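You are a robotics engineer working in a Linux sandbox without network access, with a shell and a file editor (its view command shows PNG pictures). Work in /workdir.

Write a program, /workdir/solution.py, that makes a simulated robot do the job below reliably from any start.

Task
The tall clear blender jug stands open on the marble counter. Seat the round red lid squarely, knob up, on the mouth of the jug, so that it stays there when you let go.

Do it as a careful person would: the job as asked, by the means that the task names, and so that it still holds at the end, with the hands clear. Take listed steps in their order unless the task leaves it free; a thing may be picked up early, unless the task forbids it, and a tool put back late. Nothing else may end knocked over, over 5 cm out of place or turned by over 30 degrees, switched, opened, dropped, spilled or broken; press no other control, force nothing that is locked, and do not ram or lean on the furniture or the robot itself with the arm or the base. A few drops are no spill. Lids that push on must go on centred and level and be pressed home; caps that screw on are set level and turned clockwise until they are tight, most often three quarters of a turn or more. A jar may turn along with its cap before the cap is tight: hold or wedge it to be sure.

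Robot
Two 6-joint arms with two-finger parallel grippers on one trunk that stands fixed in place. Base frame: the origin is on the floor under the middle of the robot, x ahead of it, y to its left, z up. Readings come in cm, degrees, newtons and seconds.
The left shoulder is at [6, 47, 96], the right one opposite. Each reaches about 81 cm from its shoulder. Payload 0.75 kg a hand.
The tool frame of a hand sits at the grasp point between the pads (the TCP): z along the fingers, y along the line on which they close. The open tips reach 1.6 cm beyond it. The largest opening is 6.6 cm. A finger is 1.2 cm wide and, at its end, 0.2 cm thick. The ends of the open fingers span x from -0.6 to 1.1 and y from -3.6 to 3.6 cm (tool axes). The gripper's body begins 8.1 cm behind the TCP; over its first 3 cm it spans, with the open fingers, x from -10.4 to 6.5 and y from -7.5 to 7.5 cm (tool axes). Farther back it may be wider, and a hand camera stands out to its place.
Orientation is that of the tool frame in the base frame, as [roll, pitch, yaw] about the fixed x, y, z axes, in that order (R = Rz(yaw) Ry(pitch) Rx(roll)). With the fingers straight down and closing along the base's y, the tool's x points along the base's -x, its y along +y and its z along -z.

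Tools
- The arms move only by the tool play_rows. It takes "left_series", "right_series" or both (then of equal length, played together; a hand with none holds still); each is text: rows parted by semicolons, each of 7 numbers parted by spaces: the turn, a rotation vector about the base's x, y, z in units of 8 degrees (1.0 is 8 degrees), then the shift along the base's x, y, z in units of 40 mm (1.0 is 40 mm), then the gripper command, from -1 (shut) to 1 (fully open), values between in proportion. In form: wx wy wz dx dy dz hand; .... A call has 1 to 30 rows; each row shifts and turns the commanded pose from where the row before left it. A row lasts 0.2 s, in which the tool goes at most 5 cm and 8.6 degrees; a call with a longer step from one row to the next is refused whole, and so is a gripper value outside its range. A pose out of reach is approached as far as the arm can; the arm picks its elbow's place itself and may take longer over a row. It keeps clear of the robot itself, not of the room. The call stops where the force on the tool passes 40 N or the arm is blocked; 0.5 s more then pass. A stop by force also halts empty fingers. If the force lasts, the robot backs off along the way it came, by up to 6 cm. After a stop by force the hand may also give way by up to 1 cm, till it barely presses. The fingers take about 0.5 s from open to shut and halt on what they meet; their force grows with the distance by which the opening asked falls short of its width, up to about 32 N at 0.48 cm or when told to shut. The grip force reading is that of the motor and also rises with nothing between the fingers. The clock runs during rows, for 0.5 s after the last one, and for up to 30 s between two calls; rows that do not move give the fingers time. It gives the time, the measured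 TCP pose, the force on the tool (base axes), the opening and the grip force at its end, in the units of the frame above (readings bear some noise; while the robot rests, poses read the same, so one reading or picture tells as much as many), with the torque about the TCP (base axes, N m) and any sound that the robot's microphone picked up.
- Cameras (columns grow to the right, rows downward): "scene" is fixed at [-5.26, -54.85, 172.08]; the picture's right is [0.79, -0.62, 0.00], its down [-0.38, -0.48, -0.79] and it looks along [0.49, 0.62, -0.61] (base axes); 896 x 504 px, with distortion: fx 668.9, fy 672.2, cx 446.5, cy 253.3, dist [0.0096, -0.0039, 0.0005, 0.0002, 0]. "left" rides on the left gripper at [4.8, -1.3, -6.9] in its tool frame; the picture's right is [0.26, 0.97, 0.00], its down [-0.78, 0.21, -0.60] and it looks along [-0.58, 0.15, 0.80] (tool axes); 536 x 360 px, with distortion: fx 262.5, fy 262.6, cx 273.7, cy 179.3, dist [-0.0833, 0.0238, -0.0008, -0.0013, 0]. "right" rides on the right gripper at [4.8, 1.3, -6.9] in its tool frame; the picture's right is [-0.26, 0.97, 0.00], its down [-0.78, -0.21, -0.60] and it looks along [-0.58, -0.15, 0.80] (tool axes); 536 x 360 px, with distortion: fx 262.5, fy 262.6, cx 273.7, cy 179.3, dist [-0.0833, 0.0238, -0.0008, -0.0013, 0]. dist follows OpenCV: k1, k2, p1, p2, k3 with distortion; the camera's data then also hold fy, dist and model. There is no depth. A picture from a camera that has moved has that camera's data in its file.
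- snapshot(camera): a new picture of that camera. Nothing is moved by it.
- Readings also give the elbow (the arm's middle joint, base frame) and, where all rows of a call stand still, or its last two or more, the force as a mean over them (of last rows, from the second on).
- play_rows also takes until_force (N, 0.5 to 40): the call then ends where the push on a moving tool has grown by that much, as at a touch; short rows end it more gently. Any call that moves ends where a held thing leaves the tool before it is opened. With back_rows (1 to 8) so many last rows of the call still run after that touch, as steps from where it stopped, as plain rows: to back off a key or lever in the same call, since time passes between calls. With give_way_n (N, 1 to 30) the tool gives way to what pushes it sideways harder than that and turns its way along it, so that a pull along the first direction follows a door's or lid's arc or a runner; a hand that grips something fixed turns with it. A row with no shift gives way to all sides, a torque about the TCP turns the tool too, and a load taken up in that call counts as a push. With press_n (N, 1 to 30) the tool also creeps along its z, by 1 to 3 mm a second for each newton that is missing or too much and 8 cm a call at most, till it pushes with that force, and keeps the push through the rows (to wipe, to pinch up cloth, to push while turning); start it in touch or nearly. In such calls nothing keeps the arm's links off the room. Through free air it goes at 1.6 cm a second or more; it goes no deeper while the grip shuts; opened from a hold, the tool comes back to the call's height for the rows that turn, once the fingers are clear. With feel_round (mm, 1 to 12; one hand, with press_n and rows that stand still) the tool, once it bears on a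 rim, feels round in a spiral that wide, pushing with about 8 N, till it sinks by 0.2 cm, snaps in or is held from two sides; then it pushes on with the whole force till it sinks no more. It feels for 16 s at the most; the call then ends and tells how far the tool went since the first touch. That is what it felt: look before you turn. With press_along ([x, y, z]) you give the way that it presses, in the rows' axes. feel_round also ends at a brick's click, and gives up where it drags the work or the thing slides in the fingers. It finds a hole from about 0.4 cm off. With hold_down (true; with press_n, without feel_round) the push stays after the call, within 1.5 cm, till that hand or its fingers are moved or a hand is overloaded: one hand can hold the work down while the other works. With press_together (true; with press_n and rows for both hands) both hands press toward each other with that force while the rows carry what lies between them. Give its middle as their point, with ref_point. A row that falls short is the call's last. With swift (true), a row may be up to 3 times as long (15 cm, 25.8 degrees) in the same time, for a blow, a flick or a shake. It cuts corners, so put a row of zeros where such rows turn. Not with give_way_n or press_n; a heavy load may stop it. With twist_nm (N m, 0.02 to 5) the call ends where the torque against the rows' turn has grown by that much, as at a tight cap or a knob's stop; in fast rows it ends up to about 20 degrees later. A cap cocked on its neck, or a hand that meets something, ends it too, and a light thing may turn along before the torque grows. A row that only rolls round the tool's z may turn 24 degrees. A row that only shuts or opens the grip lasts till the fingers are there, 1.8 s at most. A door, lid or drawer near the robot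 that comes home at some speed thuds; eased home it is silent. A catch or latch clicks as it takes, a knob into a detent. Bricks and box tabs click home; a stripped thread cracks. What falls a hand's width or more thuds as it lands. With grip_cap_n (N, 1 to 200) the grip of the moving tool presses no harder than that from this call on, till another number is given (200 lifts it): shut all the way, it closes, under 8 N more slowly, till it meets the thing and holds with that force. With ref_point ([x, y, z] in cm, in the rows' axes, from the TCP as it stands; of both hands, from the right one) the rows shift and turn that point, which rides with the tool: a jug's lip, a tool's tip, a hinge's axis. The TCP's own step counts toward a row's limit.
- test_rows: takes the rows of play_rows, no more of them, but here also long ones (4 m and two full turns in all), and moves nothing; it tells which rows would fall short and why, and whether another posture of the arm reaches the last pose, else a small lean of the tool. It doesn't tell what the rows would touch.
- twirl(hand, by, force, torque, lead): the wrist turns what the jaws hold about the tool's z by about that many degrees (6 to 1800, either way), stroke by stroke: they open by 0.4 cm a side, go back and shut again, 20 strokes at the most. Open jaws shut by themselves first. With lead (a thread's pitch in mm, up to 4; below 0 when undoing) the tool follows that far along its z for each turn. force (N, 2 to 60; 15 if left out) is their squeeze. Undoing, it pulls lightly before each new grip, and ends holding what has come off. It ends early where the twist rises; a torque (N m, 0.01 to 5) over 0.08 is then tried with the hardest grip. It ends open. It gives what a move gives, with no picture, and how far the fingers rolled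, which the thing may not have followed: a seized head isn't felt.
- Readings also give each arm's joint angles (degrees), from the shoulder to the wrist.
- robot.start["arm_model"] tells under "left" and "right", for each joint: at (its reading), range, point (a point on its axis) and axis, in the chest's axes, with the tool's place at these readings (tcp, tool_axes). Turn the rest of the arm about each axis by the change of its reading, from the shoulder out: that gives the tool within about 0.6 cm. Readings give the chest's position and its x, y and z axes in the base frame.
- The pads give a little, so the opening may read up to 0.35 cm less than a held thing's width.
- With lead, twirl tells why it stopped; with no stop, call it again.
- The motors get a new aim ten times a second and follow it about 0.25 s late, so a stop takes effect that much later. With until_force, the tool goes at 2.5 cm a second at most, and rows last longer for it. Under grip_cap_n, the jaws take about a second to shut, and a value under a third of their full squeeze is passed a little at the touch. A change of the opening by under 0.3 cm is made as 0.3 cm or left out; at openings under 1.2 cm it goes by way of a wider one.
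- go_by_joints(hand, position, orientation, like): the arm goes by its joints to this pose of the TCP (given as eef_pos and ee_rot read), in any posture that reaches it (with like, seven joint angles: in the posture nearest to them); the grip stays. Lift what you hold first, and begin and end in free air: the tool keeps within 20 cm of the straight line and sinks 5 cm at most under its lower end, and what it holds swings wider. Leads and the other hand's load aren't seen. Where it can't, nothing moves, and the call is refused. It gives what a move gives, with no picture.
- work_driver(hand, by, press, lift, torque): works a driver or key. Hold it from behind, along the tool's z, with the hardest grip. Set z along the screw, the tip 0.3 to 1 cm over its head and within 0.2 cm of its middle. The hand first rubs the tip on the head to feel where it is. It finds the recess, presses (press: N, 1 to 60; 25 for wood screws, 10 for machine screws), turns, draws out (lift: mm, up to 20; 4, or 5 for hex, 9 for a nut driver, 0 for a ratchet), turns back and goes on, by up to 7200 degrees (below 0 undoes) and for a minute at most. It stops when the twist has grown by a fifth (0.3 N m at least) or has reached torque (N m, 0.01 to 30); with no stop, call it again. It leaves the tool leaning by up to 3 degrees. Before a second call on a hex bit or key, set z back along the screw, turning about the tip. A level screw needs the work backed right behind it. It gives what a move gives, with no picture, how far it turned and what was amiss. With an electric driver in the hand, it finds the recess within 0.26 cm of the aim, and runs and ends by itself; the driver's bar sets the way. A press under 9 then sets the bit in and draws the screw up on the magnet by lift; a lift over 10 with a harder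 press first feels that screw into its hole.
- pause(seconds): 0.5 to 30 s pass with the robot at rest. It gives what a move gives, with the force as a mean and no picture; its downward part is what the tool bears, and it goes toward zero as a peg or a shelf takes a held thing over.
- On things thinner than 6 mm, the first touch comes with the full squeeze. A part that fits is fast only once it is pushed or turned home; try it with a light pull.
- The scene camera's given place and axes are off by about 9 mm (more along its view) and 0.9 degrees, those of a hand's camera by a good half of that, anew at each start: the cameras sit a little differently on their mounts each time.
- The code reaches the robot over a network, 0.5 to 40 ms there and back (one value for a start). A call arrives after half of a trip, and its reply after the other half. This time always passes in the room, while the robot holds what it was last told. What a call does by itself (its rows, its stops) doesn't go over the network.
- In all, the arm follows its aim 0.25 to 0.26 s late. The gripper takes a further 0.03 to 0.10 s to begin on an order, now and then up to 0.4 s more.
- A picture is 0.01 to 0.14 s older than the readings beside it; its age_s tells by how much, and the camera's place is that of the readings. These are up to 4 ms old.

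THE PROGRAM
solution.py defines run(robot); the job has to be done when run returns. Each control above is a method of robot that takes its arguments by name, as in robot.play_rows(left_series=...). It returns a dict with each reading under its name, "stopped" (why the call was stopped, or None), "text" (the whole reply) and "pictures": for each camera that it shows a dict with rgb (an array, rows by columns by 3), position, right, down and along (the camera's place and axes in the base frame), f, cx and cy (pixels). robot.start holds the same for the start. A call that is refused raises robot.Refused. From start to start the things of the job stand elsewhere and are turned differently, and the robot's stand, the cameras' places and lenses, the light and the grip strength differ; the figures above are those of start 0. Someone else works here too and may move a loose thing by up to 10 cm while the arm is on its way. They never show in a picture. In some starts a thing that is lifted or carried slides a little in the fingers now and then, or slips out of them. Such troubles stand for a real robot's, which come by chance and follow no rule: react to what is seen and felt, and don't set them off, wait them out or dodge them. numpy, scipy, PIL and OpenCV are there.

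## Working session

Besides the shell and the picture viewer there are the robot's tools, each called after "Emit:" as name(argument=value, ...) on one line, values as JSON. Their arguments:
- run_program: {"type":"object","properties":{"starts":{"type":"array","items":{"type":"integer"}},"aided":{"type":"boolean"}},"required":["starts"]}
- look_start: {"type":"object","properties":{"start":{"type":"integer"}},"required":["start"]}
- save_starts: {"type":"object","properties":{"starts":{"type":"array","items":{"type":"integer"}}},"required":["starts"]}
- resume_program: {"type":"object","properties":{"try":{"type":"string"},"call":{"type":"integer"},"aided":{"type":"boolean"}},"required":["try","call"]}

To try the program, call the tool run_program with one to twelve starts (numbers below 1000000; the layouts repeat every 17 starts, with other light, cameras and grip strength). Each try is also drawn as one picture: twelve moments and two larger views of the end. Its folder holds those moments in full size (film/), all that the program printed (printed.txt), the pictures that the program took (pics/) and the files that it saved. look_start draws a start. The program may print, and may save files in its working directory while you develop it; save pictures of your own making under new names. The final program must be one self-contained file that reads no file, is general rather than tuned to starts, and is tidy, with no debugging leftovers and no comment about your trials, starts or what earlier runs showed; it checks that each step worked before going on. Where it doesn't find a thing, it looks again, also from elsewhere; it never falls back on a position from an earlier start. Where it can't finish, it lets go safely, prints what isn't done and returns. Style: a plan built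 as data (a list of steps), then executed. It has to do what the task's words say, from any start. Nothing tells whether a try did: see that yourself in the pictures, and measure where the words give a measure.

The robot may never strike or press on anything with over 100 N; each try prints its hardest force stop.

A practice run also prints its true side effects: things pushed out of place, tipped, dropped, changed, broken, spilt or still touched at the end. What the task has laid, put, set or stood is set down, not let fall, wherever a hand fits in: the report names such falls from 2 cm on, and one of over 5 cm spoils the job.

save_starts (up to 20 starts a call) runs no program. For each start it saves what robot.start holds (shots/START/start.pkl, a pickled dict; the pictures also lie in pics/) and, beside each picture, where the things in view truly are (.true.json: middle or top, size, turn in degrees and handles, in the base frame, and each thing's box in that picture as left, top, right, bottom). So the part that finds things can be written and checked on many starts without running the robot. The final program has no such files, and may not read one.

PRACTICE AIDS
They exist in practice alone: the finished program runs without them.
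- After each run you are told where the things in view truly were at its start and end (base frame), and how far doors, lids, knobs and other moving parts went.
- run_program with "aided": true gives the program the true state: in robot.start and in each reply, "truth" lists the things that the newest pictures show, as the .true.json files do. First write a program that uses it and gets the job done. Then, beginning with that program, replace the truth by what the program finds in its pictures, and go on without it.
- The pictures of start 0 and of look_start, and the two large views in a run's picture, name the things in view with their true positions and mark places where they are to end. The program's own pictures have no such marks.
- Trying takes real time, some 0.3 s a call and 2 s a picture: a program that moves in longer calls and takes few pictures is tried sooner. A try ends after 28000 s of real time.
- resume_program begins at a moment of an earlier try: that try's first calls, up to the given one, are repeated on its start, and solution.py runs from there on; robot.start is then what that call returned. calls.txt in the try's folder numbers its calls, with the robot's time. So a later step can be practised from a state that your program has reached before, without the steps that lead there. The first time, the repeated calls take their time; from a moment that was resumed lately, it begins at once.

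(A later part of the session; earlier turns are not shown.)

```bash
cd /workdir && cat src/a_head.py src/b_geom.py src/c_fingers.py
```

```text
"""Seat the red lid on the blender jug and press it home.

One hand fetches the lid by its knob and sets it on the robot's deck, where both arms reach it.
The arm nearer to the jug then carries it over the mouth, while the other hand's camera watches
lid and rim in one picture, so that the errors of the arms' readings drop out.
Lengths are in cm, angles in degrees and places in the base frame, unless said otherwise.
"""
from itertools import product

import cv2
import numpy as np
from scipy.ndimage import map_coordinates, maximum_filter
from scipy.optimize import least_squares, minimize
from scipy.spatial.transform import Rotation

UP, STILL = np.array([0.0, 0.0, 1.0]), np.zeros(3)
OPEN, SHUT = 1.0, -1.0

# The things.
LID_RADIUS, LID_THICKNESS = 6.87, 2.2
KNOB_RADIUS, KNOB_TOP = 2.3, 4.0
JUG_HEIGHT, TAPER = 20.5, 0.09
RIM_RADIUS, WALL_RADIUS = 6.5, 6.6              # the middle of the rim and its outer edge

# The room.
COUNTER_Z, DECK_Z = 90.0, 83.3
RIM_Z = COUNTER_Z + JUG_HEIGHT
SUPPORTS = (COUNTER_Z, DECK_Z, RIM_Z)           # what the lid may rest on
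DECK_FRONT_X, FARTHEST_X, WIDEST_Y = 21.0, 62.0, 45.0
DECK_SPOT = np.array([9.0, 2.0, DECK_Z])
OVER_COUNTER = np.array([41.0, 6.0, RIM_Z])     # the middle of the region that is searched for the rim

# The hands (tool axes) and their reach.
TIP_FRONT, TIP_BACK, TIP_Z = 1.0, -0.12, 1.65   # the corners of a fingertip
PAD = np.array([0.35, 0.0, 1.15])               # the middle of the gripping pads
WRIST_TO_TCP, EASY_STRETCH, STEEPEST_TILT = 20.0, 58.0, 62
WATCH_TILT, WATCH_SPOT = 42, np.array([-6.6, 1.7, 16.3])    # where the rim shows between the fingers

# Seeing the clear jug: the line directions told apart, and scores of an outline.
DIRECTIONS = 16
CHANCE, FAINT_JUG, CLEAR_JUG = 0.25, 0.38, 0.5

# Places to look from, for the left hand (x, y, z, inward heading, tilt); the right mirrors them.
LOOKOUTS = ((18, 14, 127, 25, 42), (16, 10, 124, 12, 22), (10, 4, 108, 40, 5))
# The way to the knob (distance short of it, height over the lid, tolerance).
GRASP_STAGES = ((13, 7.5, 2.5), (5, 3.2, 0.6), (0, 1.1, 0.3), (0, 0.2, 0.22))
# The way down to the jug (gap over the rim, tolerance).
CENTRING_STAGES = ((3.6, 0.6), (2.0, 0.25))
# Where the lid is tried, one after another, along and across the watching hand's line of sight.
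AIMS = ((0, 0), (0, 0), (0, 0.28), (0, -0.28), (0.28, 0), (-0.28, 0),
        (0.28, 0.3), (-0.28, -0.3), (-0.28, 0.3), (0.28, -0.3))
# A press goes by steps of the command; the wrist would yield by PRESS_TURN at each.
PRESS_STEP, PRESS_TURN, PRESS_DEPTH = 0.35, 0.55, 9.0
ROUNDS = 6


# ------------------------------------------------------------------ geometry

def unit(v):
    return v / np.maximum(np.linalg.norm(v, axis=-1, keepdims=True), 1e-9)


def flat(v):
    """The horizontal part of a vector."""
    return np.asarray(v, float) * [1, 1, 0]


def turn_between(a, b):
    """The least rotation that takes direction a to direction b."""
    a, b = unit(a), unit(b)
    normal = np.cross(a, b)
    return Rotation.from_rotvec(unit(normal) * np.arctan2(np.linalg.norm(normal), a @ b)).as_matrix()


def degrees_between(a, b):
    return np.degrees(np.arccos(np.clip(unit(a) @ unit(b), -1, 1)))


def axis_of(pose):
    """A round thing's pose is five numbers: its centre and the two slopes of its axis."""
    return unit(np.concatenate([pose[..., 3:], np.ones_like(pose[..., :1])], -1))


def round_pose(centre, axis=UP):
    return np.r_[centre, axis[:2] / axis[2]]


def spokes(pose, angles):
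    """Unit vectors across a round thing's axis; angle 0 is about the base's x."""
    axis = axis_of(pose)
    first = unit(np.cross([0.0, 1.0, 0.0], axis))[..., None, :]
    second = np.cross(axis[..., None, :], first)
    return np.cos(angles)[..., None] * first + np.sin(angles)[..., None] * second


def ring(pose, radius, height, count=48):
    angles = np.arange(count) * 2 * np.pi / count
    return (pose[..., :3] + height * axis_of(pose))[..., None, :] + radius * spokes(pose, angles)


def sample(image, pixels):
    return map_coordinates(image, [pixels[..., 1], pixels[..., 0]], order=1, mode="nearest")


def blurred(image, sigma):
    return cv2.GaussianBlur(np.asarray(image, np.float32), (0, 0), sigma)


class View:
    """A picture with its camera; `hidden` marks the pixels that the fingers may cover."""

    def __init__(self, picture):
        self.rgb = np.asarray(picture["rgb"], np.float32)
        self.origin = np.array(picture["position"], float)
        self.axes = np.array([picture[name] for name in ("right", "down", "along")], float)
        self.focal = np.array([picture["f"], picture.get("fy", picture["f"])], float)
        self.middle = np.array([picture["cx"], picture["cy"]], float)
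        self.dist = np.array(picture.get("dist", np.zeros(5)), float)
        self.size = np.array(self.rgb.shape[1::-1])
        self.hidden = np.zeros(self.rgb.shape[:2], np.uint8)

    def to_plane(self, points):
        """Points on the camera's undistorted picture plane, at distance 1."""
        local = (points - self.origin) @ self.axes.T
        return local[..., :2] / np.maximum(local[..., 2:], 0.3)

    def project(self, points):
        x, y = np.moveaxis(self.to_plane(points), -1, 0)
        k1, k2, p1, p2, k3 = self.dist
        r2 = np.minimum(x * x + y * y, 3.0)
        gain = 1 + r2 * (k1 + r2 * (k2 + r2 * k3))
        u = x * gain + 2 * p1 * x * y + p2 * (r2 + 2 * x * x)
        v = y * gain + 2 * p2 * x * y + p1 * (r2 + 2 * y * y)
        return np.stack([u, v], -1) * self.focal + self.middle

    def undistort(self, pixels):
        bent = ((pixels - self.middle) / self.focal).reshape(-1, 1, 2)
        until = (cv2.TERM_CRITERIA_COUNT, 20, 0)
        return cv2.undistortPointsIter(bent, np.eye(3), self.dist, None, None, until).reshape(-1, 2)

    def rays(self, pixels):
        plane = self.undistort(pixels)
        return unit(np.c_[plane, np.ones(len(plane))] @ self.axes)

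    def curve(self, points, tangents):
        """The pixels of points on a curve and the curve's normals there."""
        pixels = self.project(points)
        along = unit(self.project(points + 0.01 * tangents) - pixels)
        return pixels, along[..., ::-1] * [1, -1]

    def shows(self, pixels, margin=3):
        inside = np.all((pixels >= margin) & (pixels < self.size - margin), -1)
        u, v = np.moveaxis(np.clip(pixels, 0, self.size - 1).astype(int), -1, 0)
        return inside & (self.hidden[v, u] == 0)


# --------------------------------------------------------- seeing the fingers

def finger_corners(opening, side):
    """A finger's two tip corners, each with the way its edge runs back (tool axes)."""
    y = side * opening / 2
    return (np.array([TIP_FRONT, y, TIP_Z]), np.array([0.195, 0.34 * side, -1.0]),
            np.array([TIP_BACK, y, TIP_Z]), np.array([-0.17, 0.0, -1.0]))


def finger_outline(opening):
    points, tangents = [], []
    for side in (1, -1):
        front, outer, back, inner = finger_corners(opening, side)
        edges = ((front, 2.2 * outer, 1, 14), (back, 2.6 * inner, -1, 14), (front, back - front, -1, 6))
        for corner, edge, sense, count in edges:
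            points.append(corner + np.linspace(0.1, 0.95, count)[:, None] * edge)
            tangents.append(np.tile(sense * side * unit(edge), (count, 1)))
    return np.vstack(points), np.vstack(tangents)


def camera_offset(shots):
    """How far a hand's camera sits from its nominal place (tool axes), from where its
    dark fingers show. A shot is (view, TCP, tool axes, opening)."""
    shades = [blurred(np.log(view.rgb.max(2) + 15), 1.0) for view, *_ in shots]

    def contrast(offset, reach):
        total = 0
        for (view, tcp, axes, opening), shade in zip(shots, shades):
            points, tangents = finger_outline(opening)
            pixels, normals = view.curve(tcp + (points - offset[..., None, :]) @ axes.T, tangents @ axes.T)
            step = sample(shade, pixels + reach * normals) - sample(shade, pixels - reach * normals)
            total = total + np.tanh(step / 0.7).mean(-1)
        return total / len(shots)

    view, _, axes, _ = shots[0]
    across, deep = np.arange(-1.4, 1.41, 0.12), np.arange(-1.5, 1.51, 0.3)
    grid = np.stack(np.meshgrid(across, across, deep), -1).reshape(-1, 3) @ view.axes @ axes
    offset = grid[contrast(grid, 4).argmax()]
    for reach in (3, 1.5):
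        simplex = offset + np.vstack([np.zeros(3), 0.1 * np.eye(3)])
        offset = minimize(lambda x: -contrast(x, reach), offset, method="Nelder-Mead",
                          options={"initial_simplex": simplex, "xatol": 0.005}).x
    return offset


def mask_fingers(view, tcp, axes, opening):
    for side in (1, -1):
        front, outer, back, inner = finger_corners(opening, side)
        outer, inner = outer + [0.08, 0.1 * side, 0], inner - [0.1, 0, 0]
        lengths = np.linspace(0, 7.5, 16)[:, None]
        border = np.vstack([front + lengths * outer, (back + lengths * inner)[::-1]])
        polygon = np.round(view.project(tcp + border @ axes.T)).astype(np.int32)
        cv2.fillPoly(view.hidden, [polygon], 1)
    view.hidden = cv2.dilate(view.hidden, np.ones((9, 9), np.uint8))
```

```bash
cd /workdir && cat src/d_lid.py src/e_jug.py src/f_arm.py
```

```text
# ------------------------------------------------------------- seeing the lid

def red_mask(view):
    red, green, blue = np.moveaxis(blurred(view.rgb, 0.8), -1, 0)
    excess = red - np.maximum(green, blue)
    mask = (excess > 25) & (excess > 0.36 * red) & (green - blue < 0.3 * excess) & (view.hidden == 0)
    return cv2.morphologyEx(mask.astype(np.uint8), cv2.MORPH_OPEN, np.ones((3, 3), np.uint8))


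def red_outlines(view):
    """The outlines of the largest red patches, to a fraction of a pixel. Dim patches are
    passed over: they are mirror images in the doors of the appliances."""
    mask = red_mask(view)
    redness = blurred(view.rgb @ np.float32([1, -0.5, -0.5]), 0.7)
    soft = blurred(mask, 2.5)
    slopes = [cv2.Sobel(soft, cv2.CV_32F, *order) for order in ((1, 0), (0, 1))]
    contours = cv2.findContours(mask, cv2.RETR_EXTERNAL, cv2.CHAIN_APPROX_NONE)[0]
    for contour in sorted(contours, key=cv2.contourArea, reverse=True)[:3]:
        pixels = contour[::1 + len(contour) // 400, 0].astype(float)
        normals = -unit(np.stack([sample(slope, pixels) for slope in slopes], -1))
        steps = np.arange(-4, 4.1, 0.5)
        profile = sample(redness, pixels[:, None] + steps[:, None] * normals[:, None])
        fall = np.maximum(profile[:, :-1] - profile[:, 1:], 0)
        weight = np.maximum(fall - 0.4 * fall.max(1, keepdims=True), 0) + 1e-9
        pixels = pixels + (weight @ (steps[1:] - 0.25) / weight.sum(1))[:, None] * normals
        crisp = fall.sum(1) > 0.45 * profile.max(1)
        free = view.shows(pixels, 4) & view.shows(pixels + 3 * normals, 0)
        patch = cv2.fillPoly(np.zeros_like(mask), [contour], 1) > 0
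        if patch.sum() > 300 and np.percentile(view.rgb[patch, 0], 80) > 105 and (crisp & free).sum() > 40:
            yield pixels[crisp & free], contour[:, 0].astype(float)


def lid_hulls(view, pose):
    """The outlines of the lid's disc and of its knob on the picture plane."""
    parts = ((LID_RADIUS, 0, LID_THICKNESS), (KNOB_RADIUS, LID_THICKNESS, KNOB_TOP))
    for radius, low, high in parts:
        points = view.to_plane(np.vstack([ring(pose, radius, low), ring(pose, radius, high)]))
        yield points[cv2.convexHull(points.astype(np.float32), returnPoints=False)[:, 0]]


def beyond_lid(view, pose, plane_points):
    """How many pixels outside (+) or inside (-) the lid's outline these points lie."""
    distances = []
    for hull in lid_hulls(view, pose):
        normals = unit(np.roll(hull, -1, 0) - hull)[:, ::-1] * [1, -1]
        distances.append((plane_points @ normals.T - (hull * normals).sum(1)).max(1))
    return np.minimum(*distances) * view.focal[0]


def fit_lid(view, outline, start, expected, spread):
    """Fit the lid's pose (centre of its underside) to an outline. Points that lie well inside
    the fit count little, since things in front of the lid cut into its outline."""
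    points = view.undistort(outline)
    pose = start
    for inner, outer in ((12, 40), (3, 6), (0.8, 0.8)):
        def misfit(x):
            distance = beyond_lid(view, x, points)
            scale = np.where(distance < 0, inner, outer)
            robust = np.sign(distance) * scale * np.sqrt(np.log1p((distance / scale) ** 2))
            return np.r_[robust * 4 / np.sqrt(inner * len(points)), (x - expected) / spread]
        pose = least_squares(misfit, pose, x_scale=[1, 1, 1, 0.1, 0.1], xtol=1e-5, max_nfev=40).x
    return pose, np.abs(beyond_lid(view, pose, points)) < 1.5


def lid_overlap(view, pose, contour):
    """How well the lid at this pose and the red patch cover each other, from 0 to 1."""
    step = 2 + int(np.sqrt(cv2.contourArea(contour.astype(np.float32))) / 40)
    pixels = np.mgrid[0:view.size[0]:step, 0:view.size[1]:step].reshape(2, -1).T
    pixels = pixels[view.shows(pixels)]
    patch = cv2.fillPoly(np.zeros_like(view.hidden), [contour.astype(np.int32)], 1)
    red = patch[pixels[:, 1], pixels[:, 0]] > 0
    lid = beyond_lid(view, pose, view.undistort(pixels)) < 0
    return (red & lid).sum() / max((red | lid).sum(), 1)


def see_lid(view, expected=None, least_overlap=0.75):
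    """The lid's pose in a view, or None. It is sought where expected, then at the heights of
    everything it may rest on."""
    heights = SUPPORTS if expected is None else (expected[2],)
    slopes = np.zeros(2) if expected is None else expected[3:]
    spread = np.array([30, 30, 3, 0.1, 0.1])
    best, best_overlap = None, least_overlap
    for outline, contour in red_outlines(view):
        starts = [] if expected is None else [expected]
        rays = view.rays(contour)
        for height in heights:
            distances = (height + LID_THICKNESS - view.origin[2]) / rays[:, 2]
            ahead = (distances > 0) & (distances < 200)
            if ahead.mean() > 0.7:
                middle = np.median(view.origin + rays[ahead] * distances[ahead, None], 0)
                starts.append(np.r_[middle[:2], height, slopes])
        for start in starts:
            pose, on_outline = fit_lid(view, outline, start, start, spread)
            plausible = abs(pose[2] - start[2]) < 6 and degrees_between(axis_of(pose), UP) < 30
            plausible &= pose[0] < FARTHEST_X and abs(pose[1]) < WIDEST_Y
            overlap = lid_overlap(view, pose, contour) if plausible and on_outline.mean() > 0.4 else 0
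            if overlap > best_overlap:
                best, best_overlap = pose, overlap
            if best_overlap > 0.93:
                return best
    return best


# ------------------------------------------------------------- seeing the jug

def jug_outline(view, pose, rim_count, side_count, radius=RIM_RADIUS):
    """Pixels and outward normals round the rim (near half first), then down the jug's two sides.
    A jug's pose is that of its rim."""
    centre, axis = pose[..., None, :3], axis_of(pose)[..., None, :]
    sight = view.origin - centre
    above = (sight * axis).sum(-1, keepdims=True)
    near = unit(sight - above * axis)
    across = np.cross(axis, near)
    angles = ((np.arange(rim_count) + 0.5) / rim_count - 0.25)[:, None] * 2 * np.pi
    radial = np.cos(angles) * near + np.sin(angles) * across
    points, tangents = [centre + radius * radial], [np.cross(radial, axis)]
    grazing = np.clip((radius + TAPER * above) / (sight * near).sum(-1, keepdims=True), -0.99, 0.99)
    depths = np.linspace(0.5, 0.6 * JUG_HEIGHT, side_count)[:, None]
    for side in (1, -1):
        radial = grazing * near + side * np.sqrt(1 - grazing ** 2) * across
        down = -axis - TAPER * radial
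        points.append(centre + radius * radial + depths * down)
        tangents.append(np.broadcast_to(side * down, points[-1].shape))
    return view.curve(np.concatenate(points, -2), np.concatenate(tangents, -2))


def line_maps(view):
    """For each direction and pixel, from 0 to 1, whether a line or edge runs there.
    A faint line counts as much as a bold one, for the jug is clear."""
    shade = view.rgb.mean(2)
    y, x = np.mgrid[-10:11, -10:11]
    strength = []
    for angle in np.arange(DIRECTIONS) * np.pi / DIRECTIONS:
        across, along = x * np.cos(angle) + y * np.sin(angle), y * np.cos(angle) - x * np.sin(angle)
        bell = np.exp(-across ** 2 / 2 - along ** 2 / 32)
        bell /= bell.sum()
        edge, ridge = across * bell, (1 - across ** 2) * bell
        strength.append(np.hypot(cv2.filter2D(shade, -1, edge), cv2.filter2D(shade, -1, ridge - ridge.sum() * bell)))
    strength = np.array(strength)
    rival = maximum_filter(strength, (7, 5, 5), mode=("wrap", "nearest", "nearest"))
    return (strength / (rival + 1e-6)) ** 2 * strength ** 2 / (strength ** 2 + 0.25)


def outline_support(view, maps, poses, rim_count, side_count):
    """How well the line maps bear out each point of a jug's outline, and which points show."""
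    pixels, normals = jug_outline(view, poses, rim_count, side_count)
    direction = np.round(np.arctan2(normals[..., 1], normals[..., 0]) * DIRECTIONS / np.pi).astype(int)
    u, v = np.moveaxis(np.clip(np.round(pixels), 0, view.size - 1).astype(int), -1, 0)
    return maps[direction % DIRECTIONS, v, u], view.shows(pixels)


def search_jug(view, expected, spread, count):
    """The best fitting jug within `spread` of the expected pose, and its score."""
    random = np.random.default_rng(0)
    maps = line_maps(view)

    def scores(maps, poses, *counts):
        support, shown = outline_support(view, maps, poses, *counts)
        looks_open = (unit(view.origin - poses[..., :3]) * axis_of(poses)).sum(-1) > 0.2
        return np.where(shown, support, CHANCE).mean(-1) * looks_open

    lenient = maximum_filter(maps, (1, 5, 5))
    poses = expected + random.uniform(-1, 1, (count, 5)) * spread
    rough = np.concatenate([scores(lenient, part, 24, 4) for part in np.array_split(poses, count // 10000)])
    poses = poses[np.argsort(-rough)[:300]]
    step = np.minimum(spread, [1, 1, 1, 0.06, 0.06])
    for size in (0.6, 0.5, 0.4, 0.3, 0.3, 0.2, 0.2, 0.15, 0.1, 0.1, 0.07, 0.05):
        trials = poses[:, None] + random.normal(size=(len(poses), 24, 5)) * size * step
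        trials[:, 0] = poses
        trials = np.clip(trials, expected - spread, expected + spread)
        score = scores(maps, trials, 64, 10)
        order = np.argsort(-score.max(1))[:max(len(poses) * 2 // 3, 10)]
        poses = trials[order, score.argmax(1)[order]]
    return poses[0], score.max()


def fit_rim(view, pose):
    """Fit the rim to a fraction of a pixel. Its near half shows as a thin bright line; along its far
    half and down the sides the hazy wall ends on a darker background. Where the halves meet,
    the marks run together and are left out."""
    rim_count, side_count = 120, 24
    index = np.arange(rim_count + 2 * side_count)
    on_line = index < rim_count // 2
    usable = (index >= rim_count) | (np.abs(index % (rim_count // 2) - (rim_count - 2) / 4) < 0.21 * rim_count)
    shade = blurred(view.rgb.mean(2), 0.7)

    def outline(x):
        line = jug_outline(view, x, rim_count, side_count, RIM_RADIUS)
        edge = jug_outline(view, x, rim_count, side_count, WALL_RADIUS)
        return [np.where(on_line[:, None], a, b) for a, b in zip(line, edge)]

    for reach, slack in ((5, 1.5), (4, 0.8), (2.5, 0.5), (1.5, 0.4)):
        pixels, normals = outline(pose)
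        steps = np.arange(-reach, reach + 0.01, 0.125)
        alongs = np.linspace(-2, 2, 5)[:, None, None, None] * (normals[:, None, ::-1] * [1, -1])

        def profile(shift):
            return sample(shade, pixels[:, None] + (steps[:, None] + shift) * normals[:, None] + alongs).mean(0)

        line = profile(0) - (profile(-2) + profile(2)) / 2
        edge = profile(-0.75) - profile(0.75)
        response = np.where(on_line[:, None], 2 * line, edge)
        peak = response.argmax(1)
        strength = np.maximum(response.max(1), 0) * usable * view.shows(pixels) * (peak > 0) * (peak < len(steps) - 1)
        weight, found = strength / (strength + 6), pixels + steps[peak, None] * normals

        def misfit(x):
            miss = ((outline(x)[0] - found) * normals).sum(1)
            return weight * np.sign(miss) * np.sqrt(np.log1p((miss / slack) ** 2))

        pose = least_squares(misfit, pose, x_scale=[1, 1, 1, 0.1, 0.1], xtol=1e-6, max_nfev=30).x
    return pose


def onto_plane(view, pose, point, normal=UP):
    """Where the line of sight to a thing meets the plane through a point."""
    sight = pose[:3] - view.origin
    return view.origin + sight * ((point - view.origin) @ normal) / (sight @ normal)


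# ------------------------------------------------------------------- the arms

class Setback(Exception):
    """A step did not work; the job is planned anew from how things now stand."""


def hand_axes(heading, tilt):
    """Tool axes for fingers that point along a heading, raised by `tilt` from straight down."""
    heading, tilt = np.radians([heading, tilt])
    z = np.array([np.sin(tilt) * np.cos(heading), np.sin(tilt) * np.sin(heading), -np.cos(tilt)])
    y = np.array([-np.sin(heading), np.cos(heading), 0.0])
    return np.column_stack([np.cross(y, z), y, z])


class Arm:
    """One arm with its hand camera. The soft joints trail their commands, so every move is
    reckoned from the measured pose."""

    def __init__(self, robot, readings, name):
        self.robot, self.readings, self.name = robot, readings, name
        self.side = 1 if name == "left" else -1
        self.shoulder = np.array(readings["chest position"]) + robot.start["arm_model"][name]["point"][1]
        self.grip = OPEN
        self.camera_offset = np.zeros(3)
        self.heard_snap = False

    @property
    def tcp(self):
        return np.array(self.readings[self.name + "_eef_pos"], float)

    @property
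    def axes(self):
        return Rotation.from_euler("xyz", self.readings[self.name + "_ee_rot"], degrees=True).as_matrix()

    @property
    def opening(self):
        return self.readings[self.name + "_opening"]

    @property
    def holding(self):
        return self.grip == SHUT and self.opening > 1.5 * KNOB_RADIUS

    @property
    def forward(self):
        return unit(flat(self.axes[:, 2]))

    def heading_to(self, point):
        return np.degrees(np.arctan2(*(point[:2] - self.shoulder[:2])[::-1]))

    def stretch(self, position, axes):
        """The distance from the shoulder to the wrist with the hand at this pose."""
        return np.linalg.norm(position - WRIST_TO_TCP * axes[:, 2] - self.shoulder)

    def play(self, count, by=STILL, turn=STILL, **options):
        """Shift (cm) and turn (rotation vector, degrees) in equal rows; tells what stopped them."""
        row = " ".join(f"{v:.5f}" for v in (*(turn / 8 / count), *(by / 4 / count), self.grip))
        reply = self.robot.play_rows(**{self.name + "_series": ";".join([row] * count)}, **options)
        self.readings.update(reply)
        sounds = str(reply.get("heard"))
        self.heard_snap |= "snap" in sounds or "click" in sounds
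        return reply["stopped"]

    def shift(self, by, turn=STILL, pace=1.5):
        """Go straight, by about `pace` cm a row at most."""
        count = int(max(np.linalg.norm(by) / pace, np.linalg.norm(turn) / (2 * pace))) + 1
        stopped = self.play(min(count, 30), by, turn)
        if stopped:
            raise Setback(f"the {self.name} arm {stopped}")

    def turn_to(self, axes):
        return Rotation.from_matrix(axes @ self.axes.T).as_rotvec(degrees=True)

    def move(self, position, axes=None, pace=3.0):
        self.shift(position - self.tcp, STILL if axes is None else self.turn_to(axes), pace)

    def nudge(self, by, turn=STILL, tolerance=0.15, pace=1.5):
        """Shift the hand by this much as measured, making up for what the joints lag."""
        goal = self.tcp + by
        self.shift(by if np.linalg.norm(by) > 1 else 0.7 * by, turn, pace)
        for _ in range(5):
            miss = goal - self.tcp
            if np.linalg.norm(miss) < tolerance:
                break
            self.shift(0.6 * miss)

    def lower(self, by):
        """Sink the last few millimetres in small steps, holding to the line down to the goal."""
        goal = self.tcp + by
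        for _ in range(int(-by[2] / 0.2) + 3):
            miss = goal - self.tcp
            if miss[2] > -0.05:
                break
            self.shift(0.7 * flat(miss) + max(miss[2], -0.2) * UP)

    def set_down(self):
        """Sink until what is held bears on something."""
        for _ in range(10):
            height = self.tcp[2]
            self.play(8, press_n=6, press_along=[0, 0, -1])
            if height - self.tcp[2] < 0.15:
                return
        raise Setback("the lid finds nothing to stand on")

    def press(self):
        """Press straight down, ever harder, and ease off; tells whether a snap was heard. The hand
        is steered to keep its place and lean, so that it does not pull the work aside."""
        place, axes, depth = self.tcp, self.axes, 0.0
        self.heard_snap = False
        while not self.heard_snap and depth < PRESS_DEPTH + place[2] - self.tcp[2]:
            if place[2] - self.tcp[2] > 2:
                raise Setback("the lid finds nothing to stand on")
            turn = self.turn_to(axes) + PRESS_TURN * np.cross(UP, self.forward)
            if self.play(2, flat(place - self.tcp) - PRESS_STEP * UP, turn):
                return self.heard_snap
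            depth += PRESS_STEP
        self.play(6, -2 * UP, until_force=0.5)      # a stop at a touch takes the load off
        return self.heard_snap

    def set_grip(self, grip):
        self.grip = grip
        self.play(3)

    def shot(self, picture=None):
        picture = picture or self.robot.snapshot(camera=self.name)["pictures"][self.name]
        return View(picture), self.tcp, self.axes, self.opening

    def look(self):
        view, tcp, axes, opening = self.shot()
        view.origin = view.origin + axes @ self.camera_offset
        mask_fingers(view, tcp, axes, opening)
        return view
```

```bash
cd /workdir && cat src/g_job.py; cat mk.sh dbg.py; cat tmp/sum.sh
```

```text
# -------------------------------------------------------------------- the job

def way_to_knob(arm, lid, back, clearance):
    """The shift that puts the pads `back` short of the knob's axis and the fingertips `clearance`
    over the lid's top. The resting lid tells which way is truly up."""
    level = turn_between(axis_of(lid), UP)
    axes = level @ arm.axes
    lowest = min((axes @ finger_corners(arm.opening, side)[0])[2] for side in (1, -1))
    top = level @ (lid[:3] + LID_THICKNESS * axis_of(lid) - arm.tcp)
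    return top - flat(axes @ PAD) - back * unit(flat(axes[:, 2])) + (clearance - lowest) * UP


class Job:
    """The steps of the job and what is known so far. The arm nearer to the jug places the lid,
    while the other one watches the rim from the side."""

    def __init__(self, robot):
        self.robot = robot
        readings = dict(robot.start)
        self.arms = [Arm(robot, readings, name) for name in ("right", "left")]
        self.lid = self.jug = None      # the lid's pose and the rim's centre, to a few centimetres
        self.rim = None                 # the rim's exact pose, as the watching hand sees it
        self.clear_points = None        # the points of the jug's outline that showed clearly then
        self.rim_plane = None           # the pose of a lid that lay loose on the rim, in the same view
        self.in_hand = None             # the held lid's centre and axis in the tool's axes
        self.pressed_home = False

    # ---- finding things

    def calibrate(self, arm):
        """Learn how the hand's camera sits from its view of the fingers, before two backdrops."""
        shots = [arm.shot(self.robot.start["pictures"][arm.name])]
        arm.move(np.array([16, 42 * arm.side, 116]))
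        arm.move(np.array([15, 22 * arm.side, 106]), hand_axes(-10 * arm.side, 5))
        shots.append(arm.shot())
        arm.camera_offset = camera_offset(shots)
        self.rest(arm)

    def rest(self, arm):
        arm.move(np.array([11, 28 * arm.side, 112]), hand_axes(-40 * arm.side, 25))

    def views(self, scene):
        """Views of the counter from one place after another, each with whether a hand took it."""
        yield View(scene or self.robot.snapshot(camera="scene")["pictures"]["scene"]), False
        for x, y, z, heading, tilt in LOOKOUTS:
            for arm in self.arms:
                arm.move(np.array([x, y * arm.side, z]), hand_axes(-heading * arm.side, tilt))
                view = arm.look()
                self.rest(arm)
                yield view, True

    def survey(self, scene=None):
        """Find the lid and the jug. A faint sighting of the jug counts only where another agrees."""
        sightings = [] if self.jug is None else [self.jug]
        lid = jug = None
        for view, by_hand in self.views(scene):
            pose = see_lid(view, least_overlap=0.6) if lid is None else None
            if pose is not None:
                support = DECK_Z if pose[0] < DECK_FRONT_X else RIM_Z if pose[2] > COUNTER_Z + 10 else COUNTER_Z
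                lid = np.r_[pose[:2], support] if by_hand else onto_plane(view, pose, support * UP)
                if support == RIM_Z:
                    jug = lid
            if jug is None:
                spread = np.array([16, 24, 3.5, 0.11, 0.11] if by_hand else [18, 26, 1.5, 0, 0])
                rim, score = search_jug(view, round_pose(OVER_COUNTER), spread, 400000 if by_hand else 100000)
                place = np.r_[rim[:2], RIM_Z] if by_hand else onto_plane(view, rim, RIM_Z * UP)
                seen_before = any(np.linalg.norm(place - other) < 4.5 for other in sightings)
                if score > (FAINT_JUG if seen_before else CLEAR_JUG):
                    jug = place
                elif score > FAINT_JUG:
                    sightings.append(place)
            if lid is not None and jug is not None:
                self.lid, self.jug = round_pose(lid), jug
                return
        raise Setback(f"the {'lid' if lid is None else 'jug'} is nowhere in sight")

    def find_rim(self, watcher):
        """Measure the rim; tells how far it lies from where the jug was thought to be."""
        view, before = watcher.look(), self.jug
        rim, score = search_jug(view, round_pose(self.jug), np.array([12, 12, 3.5, 0.11, 0.11]), 200000)
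        if score < (FAINT_JUG + 0.06 if np.linalg.norm(rim[:3] - before) < 3 else CLEAR_JUG):
            raise Setback("the jug is not where it was")
        self.rim = fit_rim(view, rim)
        self.jug = np.r_[self.rim[:2], RIM_Z]
        support, shown = outline_support(view, line_maps(view), self.rim, 64, 24)
        self.clear_points = shown & (support > 0.55)
        return np.linalg.norm(self.jug - before)

    def watch_jug(self, watcher):
        """Post the watching hand so that the whole rim shows between its fingers."""
        self.rim_plane = None
        for _ in range(4):
            axes = hand_axes(watcher.heading_to(self.jug), WATCH_TILT)
            post = self.jug - axes @ (WATCH_SPOT * [1, watcher.side, 1])
            while watcher.stretch(post, axes) > EASY_STRETCH:
                post = post - 0.5 * unit(flat(axes[:, 2])) - 0.1 * UP
            watcher.move(post, axes)
            if self.find_rim(watcher) < 2.5:
                return
        raise Setback("the jug does not keep still")

    # ---- taking and carrying the lid

    def grasp_cost(self, grasp):
        """A good way to the lid is within reach, keeps the arm off the jug and runs straight ahead."""
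        arm, heading, tilt = grasp
        axes, knob = hand_axes(heading, tilt), self.lid[:3] + KNOB_TOP * UP
        wrist = knob - WRIST_TO_TCP * axes[:, 2]
        hand = np.linspace(knob - 7 * unit(flat(axes[:, 2])), wrist, 5)
        room = np.linalg.norm(flat(np.vstack([hand, np.linspace(wrist, arm.shoulder, 12)]) - self.jug), axis=1).min()
        return (3 * max(arm.stretch(knob, axes) + 2 - EASY_STRETCH, 0) + max(18.5 - room, 0)
                + 0.2 * max(abs(heading - arm.heading_to(knob)) - 50, 0) + 0.04 * abs(heading) + 0.15 * tilt)

    def placing_tilt(self, placer):
        """The fingers lean forward just as far as the reach to the jug calls for."""
        heading, above = placer.heading_to(self.jug), self.jug + 7.5 * UP
        within_reach = [tilt for tilt in range(44, STEEPEST_TILT, 2)
                        if placer.stretch(above, hand_axes(heading, tilt)) < EASY_STRETCH]
        return min(within_reach, default=STEEPEST_TILT)

    def take_from_deck(self, placer):
        self.take(placer, -62 * placer.side, self.placing_tilt(placer))

    def take(self, arm, heading, tilt):
        """Steer the open fingers round the knob by sight, shut them and lift."""
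        lid, axes = self.lid, hand_axes(heading, tilt)
        arm.move(lid[:3] + 12 * UP - 16 * unit(flat(axes[:, 2])), axes)
        stage = 0
        for _ in range(24):
            before, lid = lid, see_lid(arm.look(), lid)
            if lid is None:
                raise Setback("the lid is not where it was")
            if np.linalg.norm(lid[:2] - before[:2]) > (2.5 if stage else 6):
                raise Setback("the lid has moved")
            back, clearance, tolerance = GRASP_STAGES[stage]
            if np.linalg.norm(way_to_knob(arm, lid, back, clearance) * [1, 1, 0.6]) < tolerance:
                stage += 1
                if stage == len(GRASP_STAGES):
                    break
                back, clearance, tolerance = GRASP_STAGES[stage]
            roll = np.degrees(axis_of(lid) @ arm.axes[:, 1]) if clearance > 1 else 0
            arm.nudge(way_to_knob(arm, lid, back, clearance), -roll * arm.forward, 0.6 * tolerance)
        else:
            raise Setback("the fingers do not get to the knob")
        arm.set_grip(SHUT)
        self.check_hold(arm, lid)
        if arm.opening < 2 * KNOB_RADIUS - 0.2:
            arm.set_grip(OPEN)
            raise Setback("the knob is not squarely between the fingers")
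        arm.nudge(3.5 * UP, tolerance=1, pace=1)
        self.check_hold(arm)

    def held_lid(self, arm):
        centre, axis = self.in_hand
        return round_pose(arm.tcp + arm.axes @ centre, arm.axes @ axis)

    def check_hold(self, arm, expected=None):
        """See that the lid is still in the fingers, and how it sits there."""
        lid = see_lid(arm.look(), self.held_lid(arm) if expected is None else expected) if arm.holding else None
        if lid is None:
            raise Setback("the lid is not in the fingers")
        self.in_hand = (lid[:3] - arm.tcp) @ arm.axes, axis_of(lid) @ arm.axes

    def carry(self, arm, centre, heading=None):
        """Bring the held lid's centre to a place, keeping it level."""
        now = np.degrees(np.arctan2(arm.forward[1], arm.forward[0]))
        turn = STILL if heading is None else (heading - now) * UP
        offset = Rotation.from_rotvec(turn, degrees=True).apply(self.held_lid(arm)[:3] - arm.tcp)
        arm.shift(centre - offset - arm.tcp, turn, pace=2)
        self.check_hold(arm)

    def set_on_deck(self, arm):
        lid = self.held_lid(arm)[:3]
        spot = DECK_SPOT * [1, arm.side, 1]
        if lid[0] > DECK_FRONT_X:
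            self.carry(arm, lid - 13 * arm.forward)
        self.carry(arm, np.r_[spot[:2], max(lid[2], DECK_Z + 5)], -60 * arm.side)
        self.carry(arm, spot + 4 * UP)
        arm.set_down()
        self.lid = round_pose([*self.held_lid(arm)[:2], DECK_Z])
        self.let_go(arm)
        if see_lid(arm.look(), self.lid) is None:
            raise Setback("the lid is not on the deck")
        arm.move(np.array([10, 14 * arm.side, 112]))

    def let_go(self, arm):
        arm.set_grip(OPEN)
        arm.nudge(4 * UP, tolerance=1)
        arm.shift(-9 * arm.forward)

    def raise_lid(self, placer):
        self.carry(placer, np.array([11, 9 * placer.side, RIM_Z + 5]))

    # ---- seating the lid

    def watch_lid(self, placer, watcher):
        """The watching hand's view and the held lid's pose in it."""
        view = watcher.look()
        lid = see_lid(view, self.held_lid(placer), least_overlap=0.7) if placer.holding else None
        if lid is None:
            raise Setback("the lid does not show over the jug")
        return view, lid

    def mouth(self, view):
        """The pose that the lid is to take. Once known, the rim's plane corrects the rim's distance."""
        plane = self.rim_plane
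        return self.rim if plane is None else np.r_[onto_plane(view, self.rim, plane[:3], axis_of(plane)), plane[3:]]

    def jug_unmoved(self, view):
        """Whether the jug's outline still shows where it did, as far as the lid leaves it in sight."""
        view.hidden |= cv2.dilate(red_mask(view), np.ones((11, 11), np.uint8))
        support, shown = outline_support(view, line_maps(view), self.rim, 64, 24)
        marks = support[shown & self.clear_points]
        return len(marks) < 8 or marks.mean() > FAINT_JUG

    def lid_over_mouth(self, view, lid):
        """The lid's offset from the jug's mouth, and the turn that levels it."""
        mouth = self.mouth(view)
        turn = Rotation.from_matrix(turn_between(axis_of(lid), axis_of(mouth))).as_rotvec(degrees=True)
        return turn_between(axis_of(mouth), UP) @ (lid[:3] - mouth[:3]), turn

    def centre_over_mouth(self, placer, watcher, aim):
        """Steer the lid, level, to just over the point aimed at. Gives the way down to that point,
        or None if the jug has shifted meanwhile."""
        stage = 0
        for looks_left in reversed(range(10)):
            view, lid = self.watch_lid(placer, watcher)
            if not self.jug_unmoved(view):
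                return None
            offset, turn = self.lid_over_mouth(view, lid)
            for gap, tolerance in CENTRING_STAGES[stage:]:
                miss = aim + gap * UP - offset
                if np.linalg.norm(miss * [1, 1, 0.3]) > tolerance or np.linalg.norm(turn) > 1 + tolerance:
                    break
                stage += 1
            if stage == len(CENTRING_STAGES) or (stage > 0 and not looks_left):
                return aim - offset
            swing = np.cross(np.radians(turn), self.held_lid(placer)[:3] - placer.tcp)
            placer.nudge(miss - swing, turn, tolerance=0.6 * tolerance)
        raise Setback("the lid does not come to rest over the jug")

    def gauge_rim_plane(self, placer, watcher):
        _, lid = self.watch_lid(placer, watcher)
        up = axis_of(self.rim)
        if abs((lid[:3] - self.rim[:3]) @ up) < 0.4 and degrees_between(axis_of(lid), up) < 3:
            self.rim_plane = lid

    def seat(self, placer, watcher):
        """Measure the rim with the lid held short of it, centre the lid, set it down and press.
        It snaps home only where it is well centred; until then it is lifted and set down anew."""
        for along, across in AIMS:
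            short = 15 * unit(flat(self.jug - placer.shoulder))
            self.carry(placer, self.jug + 7 * UP - short, placer.heading_to(self.jug))
            if self.find_rim(watcher) > 3:
                raise Setback("the jug has moved")
            self.carry(placer, self.jug + 6.5 * UP - 4 * placer.forward)
            sight = unit(flat(self.jug - watcher.tcp))
            way_down = self.centre_over_mouth(placer, watcher, along * sight + across * np.cross(UP, sight))
            if way_down is not None:
                placer.lower(way_down + 0.1 * UP)
                self.pressed_home = placer.press()
                if self.pressed_home:
                    return
                self.gauge_rim_plane(placer, watcher)
                placer.nudge(4 * UP, tolerance=1, pace=1)
        raise Setback("the lid does not snap home")

    def confirm(self, watcher):
        lid = see_lid(watcher.look(), self.rim)
        if (lid is None or np.linalg.norm(lid[:3] - self.rim[:3]) > 1
                or degrees_between(axis_of(lid), axis_of(self.rim)) > 4):
            raise Setback("the lid does not sit squarely on the jug")

    def clear_hands(self):
        """Set down whatever is held and draw both hands back."""
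        for arm in sorted(self.arms, key=lambda arm: arm.holding):
            if arm.holding and not self.pressed_home:
                arm.nudge(3.5 * UP, tolerance=1)
                self.set_on_deck(arm)
            elif arm.tcp[0] > DECK_FRONT_X - 5 or arm.tcp[2] < 100 or arm.grip == SHUT:
                self.let_go(arm)
                arm.move(np.r_[arm.tcp[:2], max(arm.tcp[2], 104)])
            self.rest(arm)

    # ---- the plan

    def plan(self):
        """The steps that are left, each as (what it is for, the step, its arguments)."""
        if self.pressed_home and self.lid[2] == RIM_Z:
            return []
        self.pressed_home = False
        placer, watcher = sorted(self.arms, key=lambda arm: np.linalg.norm(flat(self.jug - arm.shoulder)))
        steps = []
        if np.linalg.norm(self.lid[:3] - DECK_SPOT * [1, 0, 1]) > 8:
            grasps = product(self.arms, range(-88, 89, 4), range(40, STEEPEST_TILT, 4))
            fetcher, heading, tilt = min(grasps, key=self.grasp_cost)
            steps += [("pick up the lid", self.take, fetcher, heading, tilt),
                      ("set the lid where both arms reach it", self.set_on_deck, fetcher)]
            if fetcher is placer:
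                steps += [("make room", self.rest, placer)]
        return steps + [("watch the jug's mouth", self.watch_jug, watcher),
                        ("take the lid", self.take_from_deck, placer),
                        ("raise the lid above the jug's height", self.raise_lid, placer),
                        ("seat the lid and press it home", self.seat, placer, watcher),
                        ("let go of the lid", self.let_go, placer),
                        ("check the lid", self.confirm, watcher),
                        ("clear the hands", self.rest, placer),
                        ("clear the hands", self.rest, watcher)]

    def execute(self, steps):
        """Do the steps in their order; tells whether they all worked."""
        for purpose, step, *arguments in steps:
            try:
                step(*arguments)
            except (Setback, self.robot.Refused) as trouble:
                print(f"Could not {purpose}: {trouble}.")
                return False
        return True


def run(robot):
    job = Job(robot)
    opening = [("calibrate a hand camera", job.calibrate, arm) for arm in job.arms]
    opening.append(("find the lid and the jug", job.survey, robot.start["pictures"]["scene"]))
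    fresh_start = [("clear the hands", job.clear_hands), ("find the lid and the jug", job.survey)]
    for round_number in range(ROUNDS):
        if job.execute(fresh_start if round_number else opening) and job.execute(job.plan()):
            print("The lid is pressed home on the jug.")
            return
    job.execute(fresh_start[:1])
    print("Not done: the lid is not seated on the jug.")
#!/bin/sh
cat src/a_head.py src/b_geom.py src/c_fingers.py src/d_lid.py src/e_jug.py src/f_arm.py src/g_job.py "$@" > solution.py && python3 -m pyflakes solution.py 2>/dev/null; python3 -c "import ast;ast.parse(open('solution.py').read())"

# ---- development only: record calls, pictures and truth
import pickle
_out=open('trace.txt','w')
def say(*a): print(*a,file=_out,flush=True)
class Spy:
    def __init__(s,robot):
        s.robot=robot; s.start=robot.start; s.Refused=robot.Refused; s.r=dict(robot.start); s.log=[]; s.T={}; s.tag=''; s.note(robot.start); s.n=0
    def note(s,r):
        for t in r.get('truth',[]): s.T[t['name']]=t
    @property
    def lid(s): return np.array(s.T['blender lid']['centre'])
    @property
    def jug(s):
        j=s.T['blender jug']; y=np.radians(j['yaw']); return np.array([*(np.array(j['centre'][:2])-1.95*np.array([-np.sin(y),np.cos(y)])),110.5])
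    def play_rows(s,**k):
        r=s.robot.play_rows(**k); s.r=r; s.n+=1
        h='left' if 'left_series' in k else 'right'
        d=np.array([[float(v) for v in row.split()] for row in k[h+'_series'].split(';')])
        say('    #%d %.1f'%(s.n,r['t']),h[0],'by',(d[:,3:6].sum(0)*4).round(2),'at',r[h+'_eef_pos'],'p%.1f'%r[h+'_ee_rot'][1],'F',r[h+'_wrist_force'],'J',[int(r[h+'_joint angles'][i]) for i in (3,4,5)],'op',r[h+'_opening'],k.get('press_n',''),('STOP '+r['stopped']) if r['stopped'] else '',('HEARD '+r['heard']) if r.get('heard') else '')
        return r
    def snapshot(s,camera):
        r=s.robot.snapshot(camera=camera); s.note(r); s.n+=1
        seen={t['name']:t for t in r.get('truth',[]) if 'blender' in t['name']}
        s.log.append(dict(tag=s.tag,cam=camera,pic=r['pictures'][camera],truth=seen,read={k:v for k,v in s.r.items() if k not in('pictures','truth','text','arm_model')}))
        say('  snap',len(s.log)-1,'#%d'%s.n,s.tag,camera,*([] if not seen else ['lid',s.lid,s.T['blender lid'].get('tilt'),'jug',s.jug[:2].round(2),s.T['blender jug'].get('tilt')]))
        return r
    def __getattr__(s,n): return getattr(s.robot,n)
def _tagged(name,show=None):
    f=getattr(Job,name)
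    def g(self,*a,**k):
        old=self.robot.tag; self.robot.tag=name
        if show is None: say('STEP',name,*[x.name if isinstance(x,Arm) else x for x in a])
        try: r=f(self,*a,**k)
        except Setback as e: say('SETBACK in',name,e); raise
        finally: self.robot.tag=old
        if show: show(self,r,*a)
        return r
    setattr(Job,name,g)
def _hold(self,r,arm,*a):
    m=way_to_knob(arm,self.held_lid(arm),0,0); g=self.in_hand
    say('HOLD op',arm.opening,'miss',np.round([m@arm.forward,m@np.cross(UP,arm.forward),m[2]],2),'axis',np.degrees(np.arctan2(g[1][:2],-g[1][2])).round(1))
def _over(self,r,*a):
    t=self.robot.lid-self.robot.jug-2*UP if self.robot.T else STILL
    say('OVER',r[0].round(2),'true',t.round(2),'turn',r[1].round(1))
for n in ('take','set_on_deck','watch_jug','raise_lid','seat','let_go','confirm','clear_hands'): _tagged(n)
_tagged('calibrate',lambda s,r,a:say(a.name,'offset',a.camera_offset.round(3)))
_tagged('survey',lambda s,r,*a:say('SURVEY',s.lid[:3].round(1),s.jug.round(1)))
_tagged('find_rim',lambda s,r,*a:say('RIM',s.rim[:3].round(2),np.degrees(s.rim[3:]).round(1)))
_tagged('gauge_rim_plane',lambda s,r,*a:say('MOUTH',None if s.rim_plane is None else (s.rim_plane-s.rim).round(2)))
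_tagged('jug_unmoved',lambda s,r,*a:r or say('SETBACK-ish jug shifted'))
_tagged('check_hold',_hold); _tagged('lid_over_mouth',_over)
_search=search_jug
def search_jug(*a):
    p,s=_search(*a); say('JUGSCORE %.2f'%s,p.round(2)); return p,s
_run=run
def run(robot):
    spy=Spy(robot)
    try: _run(spy)
    finally: pickle.dump(spy.log,open('log.pkl','wb'))
#!/bin/sh
for d in "$@"; do echo "== $d"; grep -E "^(OVER|RIM|JUGSCORE|SETBACK|SURVEY|MOUTH)|HEARD|STOP" $d/trace.txt | sed -e 's/  */ /g' -e 's/stopped in row [0-9]* (\(left\|right\) hand): the force on the tool//' -e 's/; the commanded pose[^H]*//' -e 's/(the readings.*stop)//' | cut -c1-170; done
```

```bash
cd /workdir && grep -B32 -A6 "passed its limit" runs/020_start17/trace.txt | cut -c1-260; ls runs/020_start17
```

```text
    #95 103.1 l by [-0.04 -0.03 -0.2 ] at [48.35, 12.33, 116.17] p45.0 F [17.3, -15.9, 10.7] J [68, -2, 56] op 4.59   
    #96 103.8 l by [ 0.01 -0.04 -0.2 ] at [48.39, 12.32, 115.97] p45.0 F [18.5, -15.0, 11.0] J [68, -2, 55] op 4.59   
    #97 104.5 l by [-0.02 -0.04 -0.2 ] at [48.35, 12.33, 115.88] p45.0 F [18.3, -14.0, 10.2] J [69, -2, 55] op 4.59   
    #98 105.3 l by [ 0.01 -0.04 -0.2 ] at [48.37, 12.34, 115.68] p45.0 F [18.6, -14.4, 10.4] J [69, -2, 55] op 4.59   
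    #99 106.0 l by [-0.   -0.05 -0.2 ] at [48.37, 12.33, 115.52] p45.0 F [19.3, -13.5, 10.0] J [70, -2, 54] op 4.59   
    #100 106.7 l by [-0.   -0.04 -0.2 ] at [48.34, 12.28, 115.23] p45.0 F [19.2, -13.9, 9.8] J [70, -2, 54] op 4.59   
    #101 107.4 l by [ 0.02 -0.01 -0.2 ] at [48.33, 12.27, 115.11] p45.1 F [17.9, -13.0, 11.0] J [71, -2, 54] op 4.59   
    #102 108.2 l by [ 0.02 -0.   -0.2 ] at [48.32, 12.28, 115.11] p45.3 F [17.0, -12.8, 10.3] J [71, -2, 53] op 4.59   
    #103 108.9 l by [ 0.03 -0.01 -0.2 ] at [48.31, 12.29, 115.11] p45.6 F [16.0, -13.4, 10.3] J [71, -2, 53] op 4.59   
    #104 109.6 l by [ 0.04 -0.02 -0.2 ] at [48.28, 12.32, 115.13] p45.9 F [16.7, -13.2, 12.3] J [72, -2, 52] op 4.59   
    #105 110.5 l by [ 0.    0.   -0.35] at [48.27, 12.27, 115.12] p46.0 F [12.1, -10.1, 6.6] J [72, -2, 52] op 4.59   
    #106 111.5 l by [ 0.01  0.05 -0.35] at [48.17, 12.31, 115.01] p45.6 F [0.0, -1.8, -2.7] J [72, -1, 52] op 4.59   
    #107 112.4 l by [ 0.11  0.01 -0.35] at [48.21, 12.36, 115.0] p45.7 F [5.6, -3.0, 5.1] J [72, -1, 52] op 4.59   
    #108 113.3 l by [ 0.07 -0.04 -0.35] at [48.19, 12.35, 115.09] p45.8 F [13.7, -11.8, 16.3] J [72, -2, 52] op 4.59   
    #109 114.2 l by [ 0.09 -0.03 -0.35] at [48.2, 12.34, 115.07] p45.9 F [11.1, -10.7, 15.7] J [72, -2, 52] op 4.59   
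    #110 115.2 l by [ 0.08 -0.02 -0.35] at [48.2, 12.34, 115.05] p45.9 F [9.4, -8.5, 15.9] J [72, -2, 52] op 4.59   
    #111 116.1 l by [ 0.08 -0.02 -0.35] at [48.2, 12.35, 114.97] p45.8 F [1.0, -2.7, 7.9] J [73, -2, 52] op 4.59   
    #112 117.0 l by [ 0.08 -0.03 -0.35] at [48.19, 12.37, 114.95] p45.7 F [5.3, -6.2, 15.0] J [73, -2, 52] op 4.59   
    #113 117.9 l by [ 0.09 -0.05 -0.35] at [48.2, 12.39, 114.94] p45.7 F [-4.5, 2.1, 7.2] J [72, -2, 52] op 4.59   
    #114 118.8 l by [ 0.08 -0.07 -0.35] at [48.23, 12.39, 114.93] p45.6 F [-10.9, 7.2, 1.9] J [72, -2, 52] op 4.59   
    #115 119.8 l by [ 0.05 -0.07 -0.35] at [48.25, 12.37, 114.92] p45.7 F [5.5, -4.9, 23.8] J [72, -2, 52] op 4.59   
    #116 120.7 l by [ 0.03 -0.05 -0.35] at [48.26, 12.32, 114.9] p45.8 F [-3.9, 2.8, 16.0] J [72, -2, 52] op 4.59   
    #117 121.6 l by [ 0.02  0.   -0.35] at [48.32, 12.32, 114.9] p46.0 F [2.1, -3.5, 24.5] J [73, -2, 52] op 4.59   
    #118 122.5 l by [-0.04  0.   -0.35] at [48.32, 12.34, 114.9] p45.9 F [-2.7, 2.5, 18.1] J [73, -2, 52] op 4.59   
    #119 123.5 l by [-0.04 -0.02 -0.35] at [48.28, 12.41, 114.91] p45.7 F [-8.9, 5.3, 13.3] J [72, -2, 52] op 4.59   
    #120 124.4 l by [ 0.   -0.09 -0.35] at [48.28, 12.4, 114.91] p45.7 F [4.8, -3.3, 28.7] J [72, -2, 52] op 4.59   
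    #121 125.3 l by [ 0.   -0.08 -0.35] at [48.28, 12.39, 114.9] p45.8 F [-6.1, 7.1, 19.5] J [73, -2, 52] op 4.59   
    #122 126.2 l by [ 0.   -0.07 -0.35] at [48.29, 12.4, 114.89] p45.7 F [-5.2, 2.6, 24.8] J [73, -2, 52] op 4.59   
    #123 127.2 l by [-0.01 -0.08 -0.35] at [48.3, 12.4, 114.88] p45.8 F [-3.7, 4.8, 27.3] J [73, -2, 52] op 4.59   
    #124 128.1 l by [-0.02 -0.08 -0.35] at [48.29, 12.37, 114.87] p45.8 F [2.7, -0.1, 36.2] J [73, -2, 52] op 4.59   
    #125 129.0 l by [-0.01 -0.05 -0.35] at [48.29, 12.36, 114.86] p45.8 F [-5.2, 6.2, 29.9] J [73, -2, 52] op 4.59   
    #126 129.9 l by [-0.01 -0.04 -0.35] at [48.32, 12.39, 114.82] p45.8 F [-0.9, 1.8, 36.3] J [73, -2, 52] op 4.59   
    #127 130.9 l by [-0.04 -0.07 -0.35] at [48.32, 12.3, 114.9] p46.0 F [7.9, -6.0, 7.9] J [73, -2, 52] op 4.59  STOP stopped in row 2 (left hand): the force on the tool passed its limit at 40 N (the readings are from after the stop); the commanded pose is now
  snap 31 #128 gauge_rim_plane right lid [ 48.8  12.2 112.5] 0 jug [48.66 11.95] 0
MOUTH [-0.09 -0.06  0.22  0.01  0.02]
    #129 132.6 l by [0. 0. 4.] at [48.13, 12.47, 119.04] p46.3 F [-14.9, 12.5, -14.1] J [63, -2, 60] op 4.59   
    #130 134.8 l by [-11.     9.58   2.74] at [37.67, 21.34, 121.48] p45.7 F [10.9, -11.0, 9.2] J [88, 0, 61] op 4.59   
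  snap 32 #131 check_hold left lid [ 38.2  21.3 119.2] 0 jug [48.66 11.95] 0
HOLD op 4.59 miss [-0.24  0.04 -0.1 ] axis [-43.5  -0.2]
calls.txt
film
film.png
log.pkl
pics
printed.txt
solution.py
trace.txt
```

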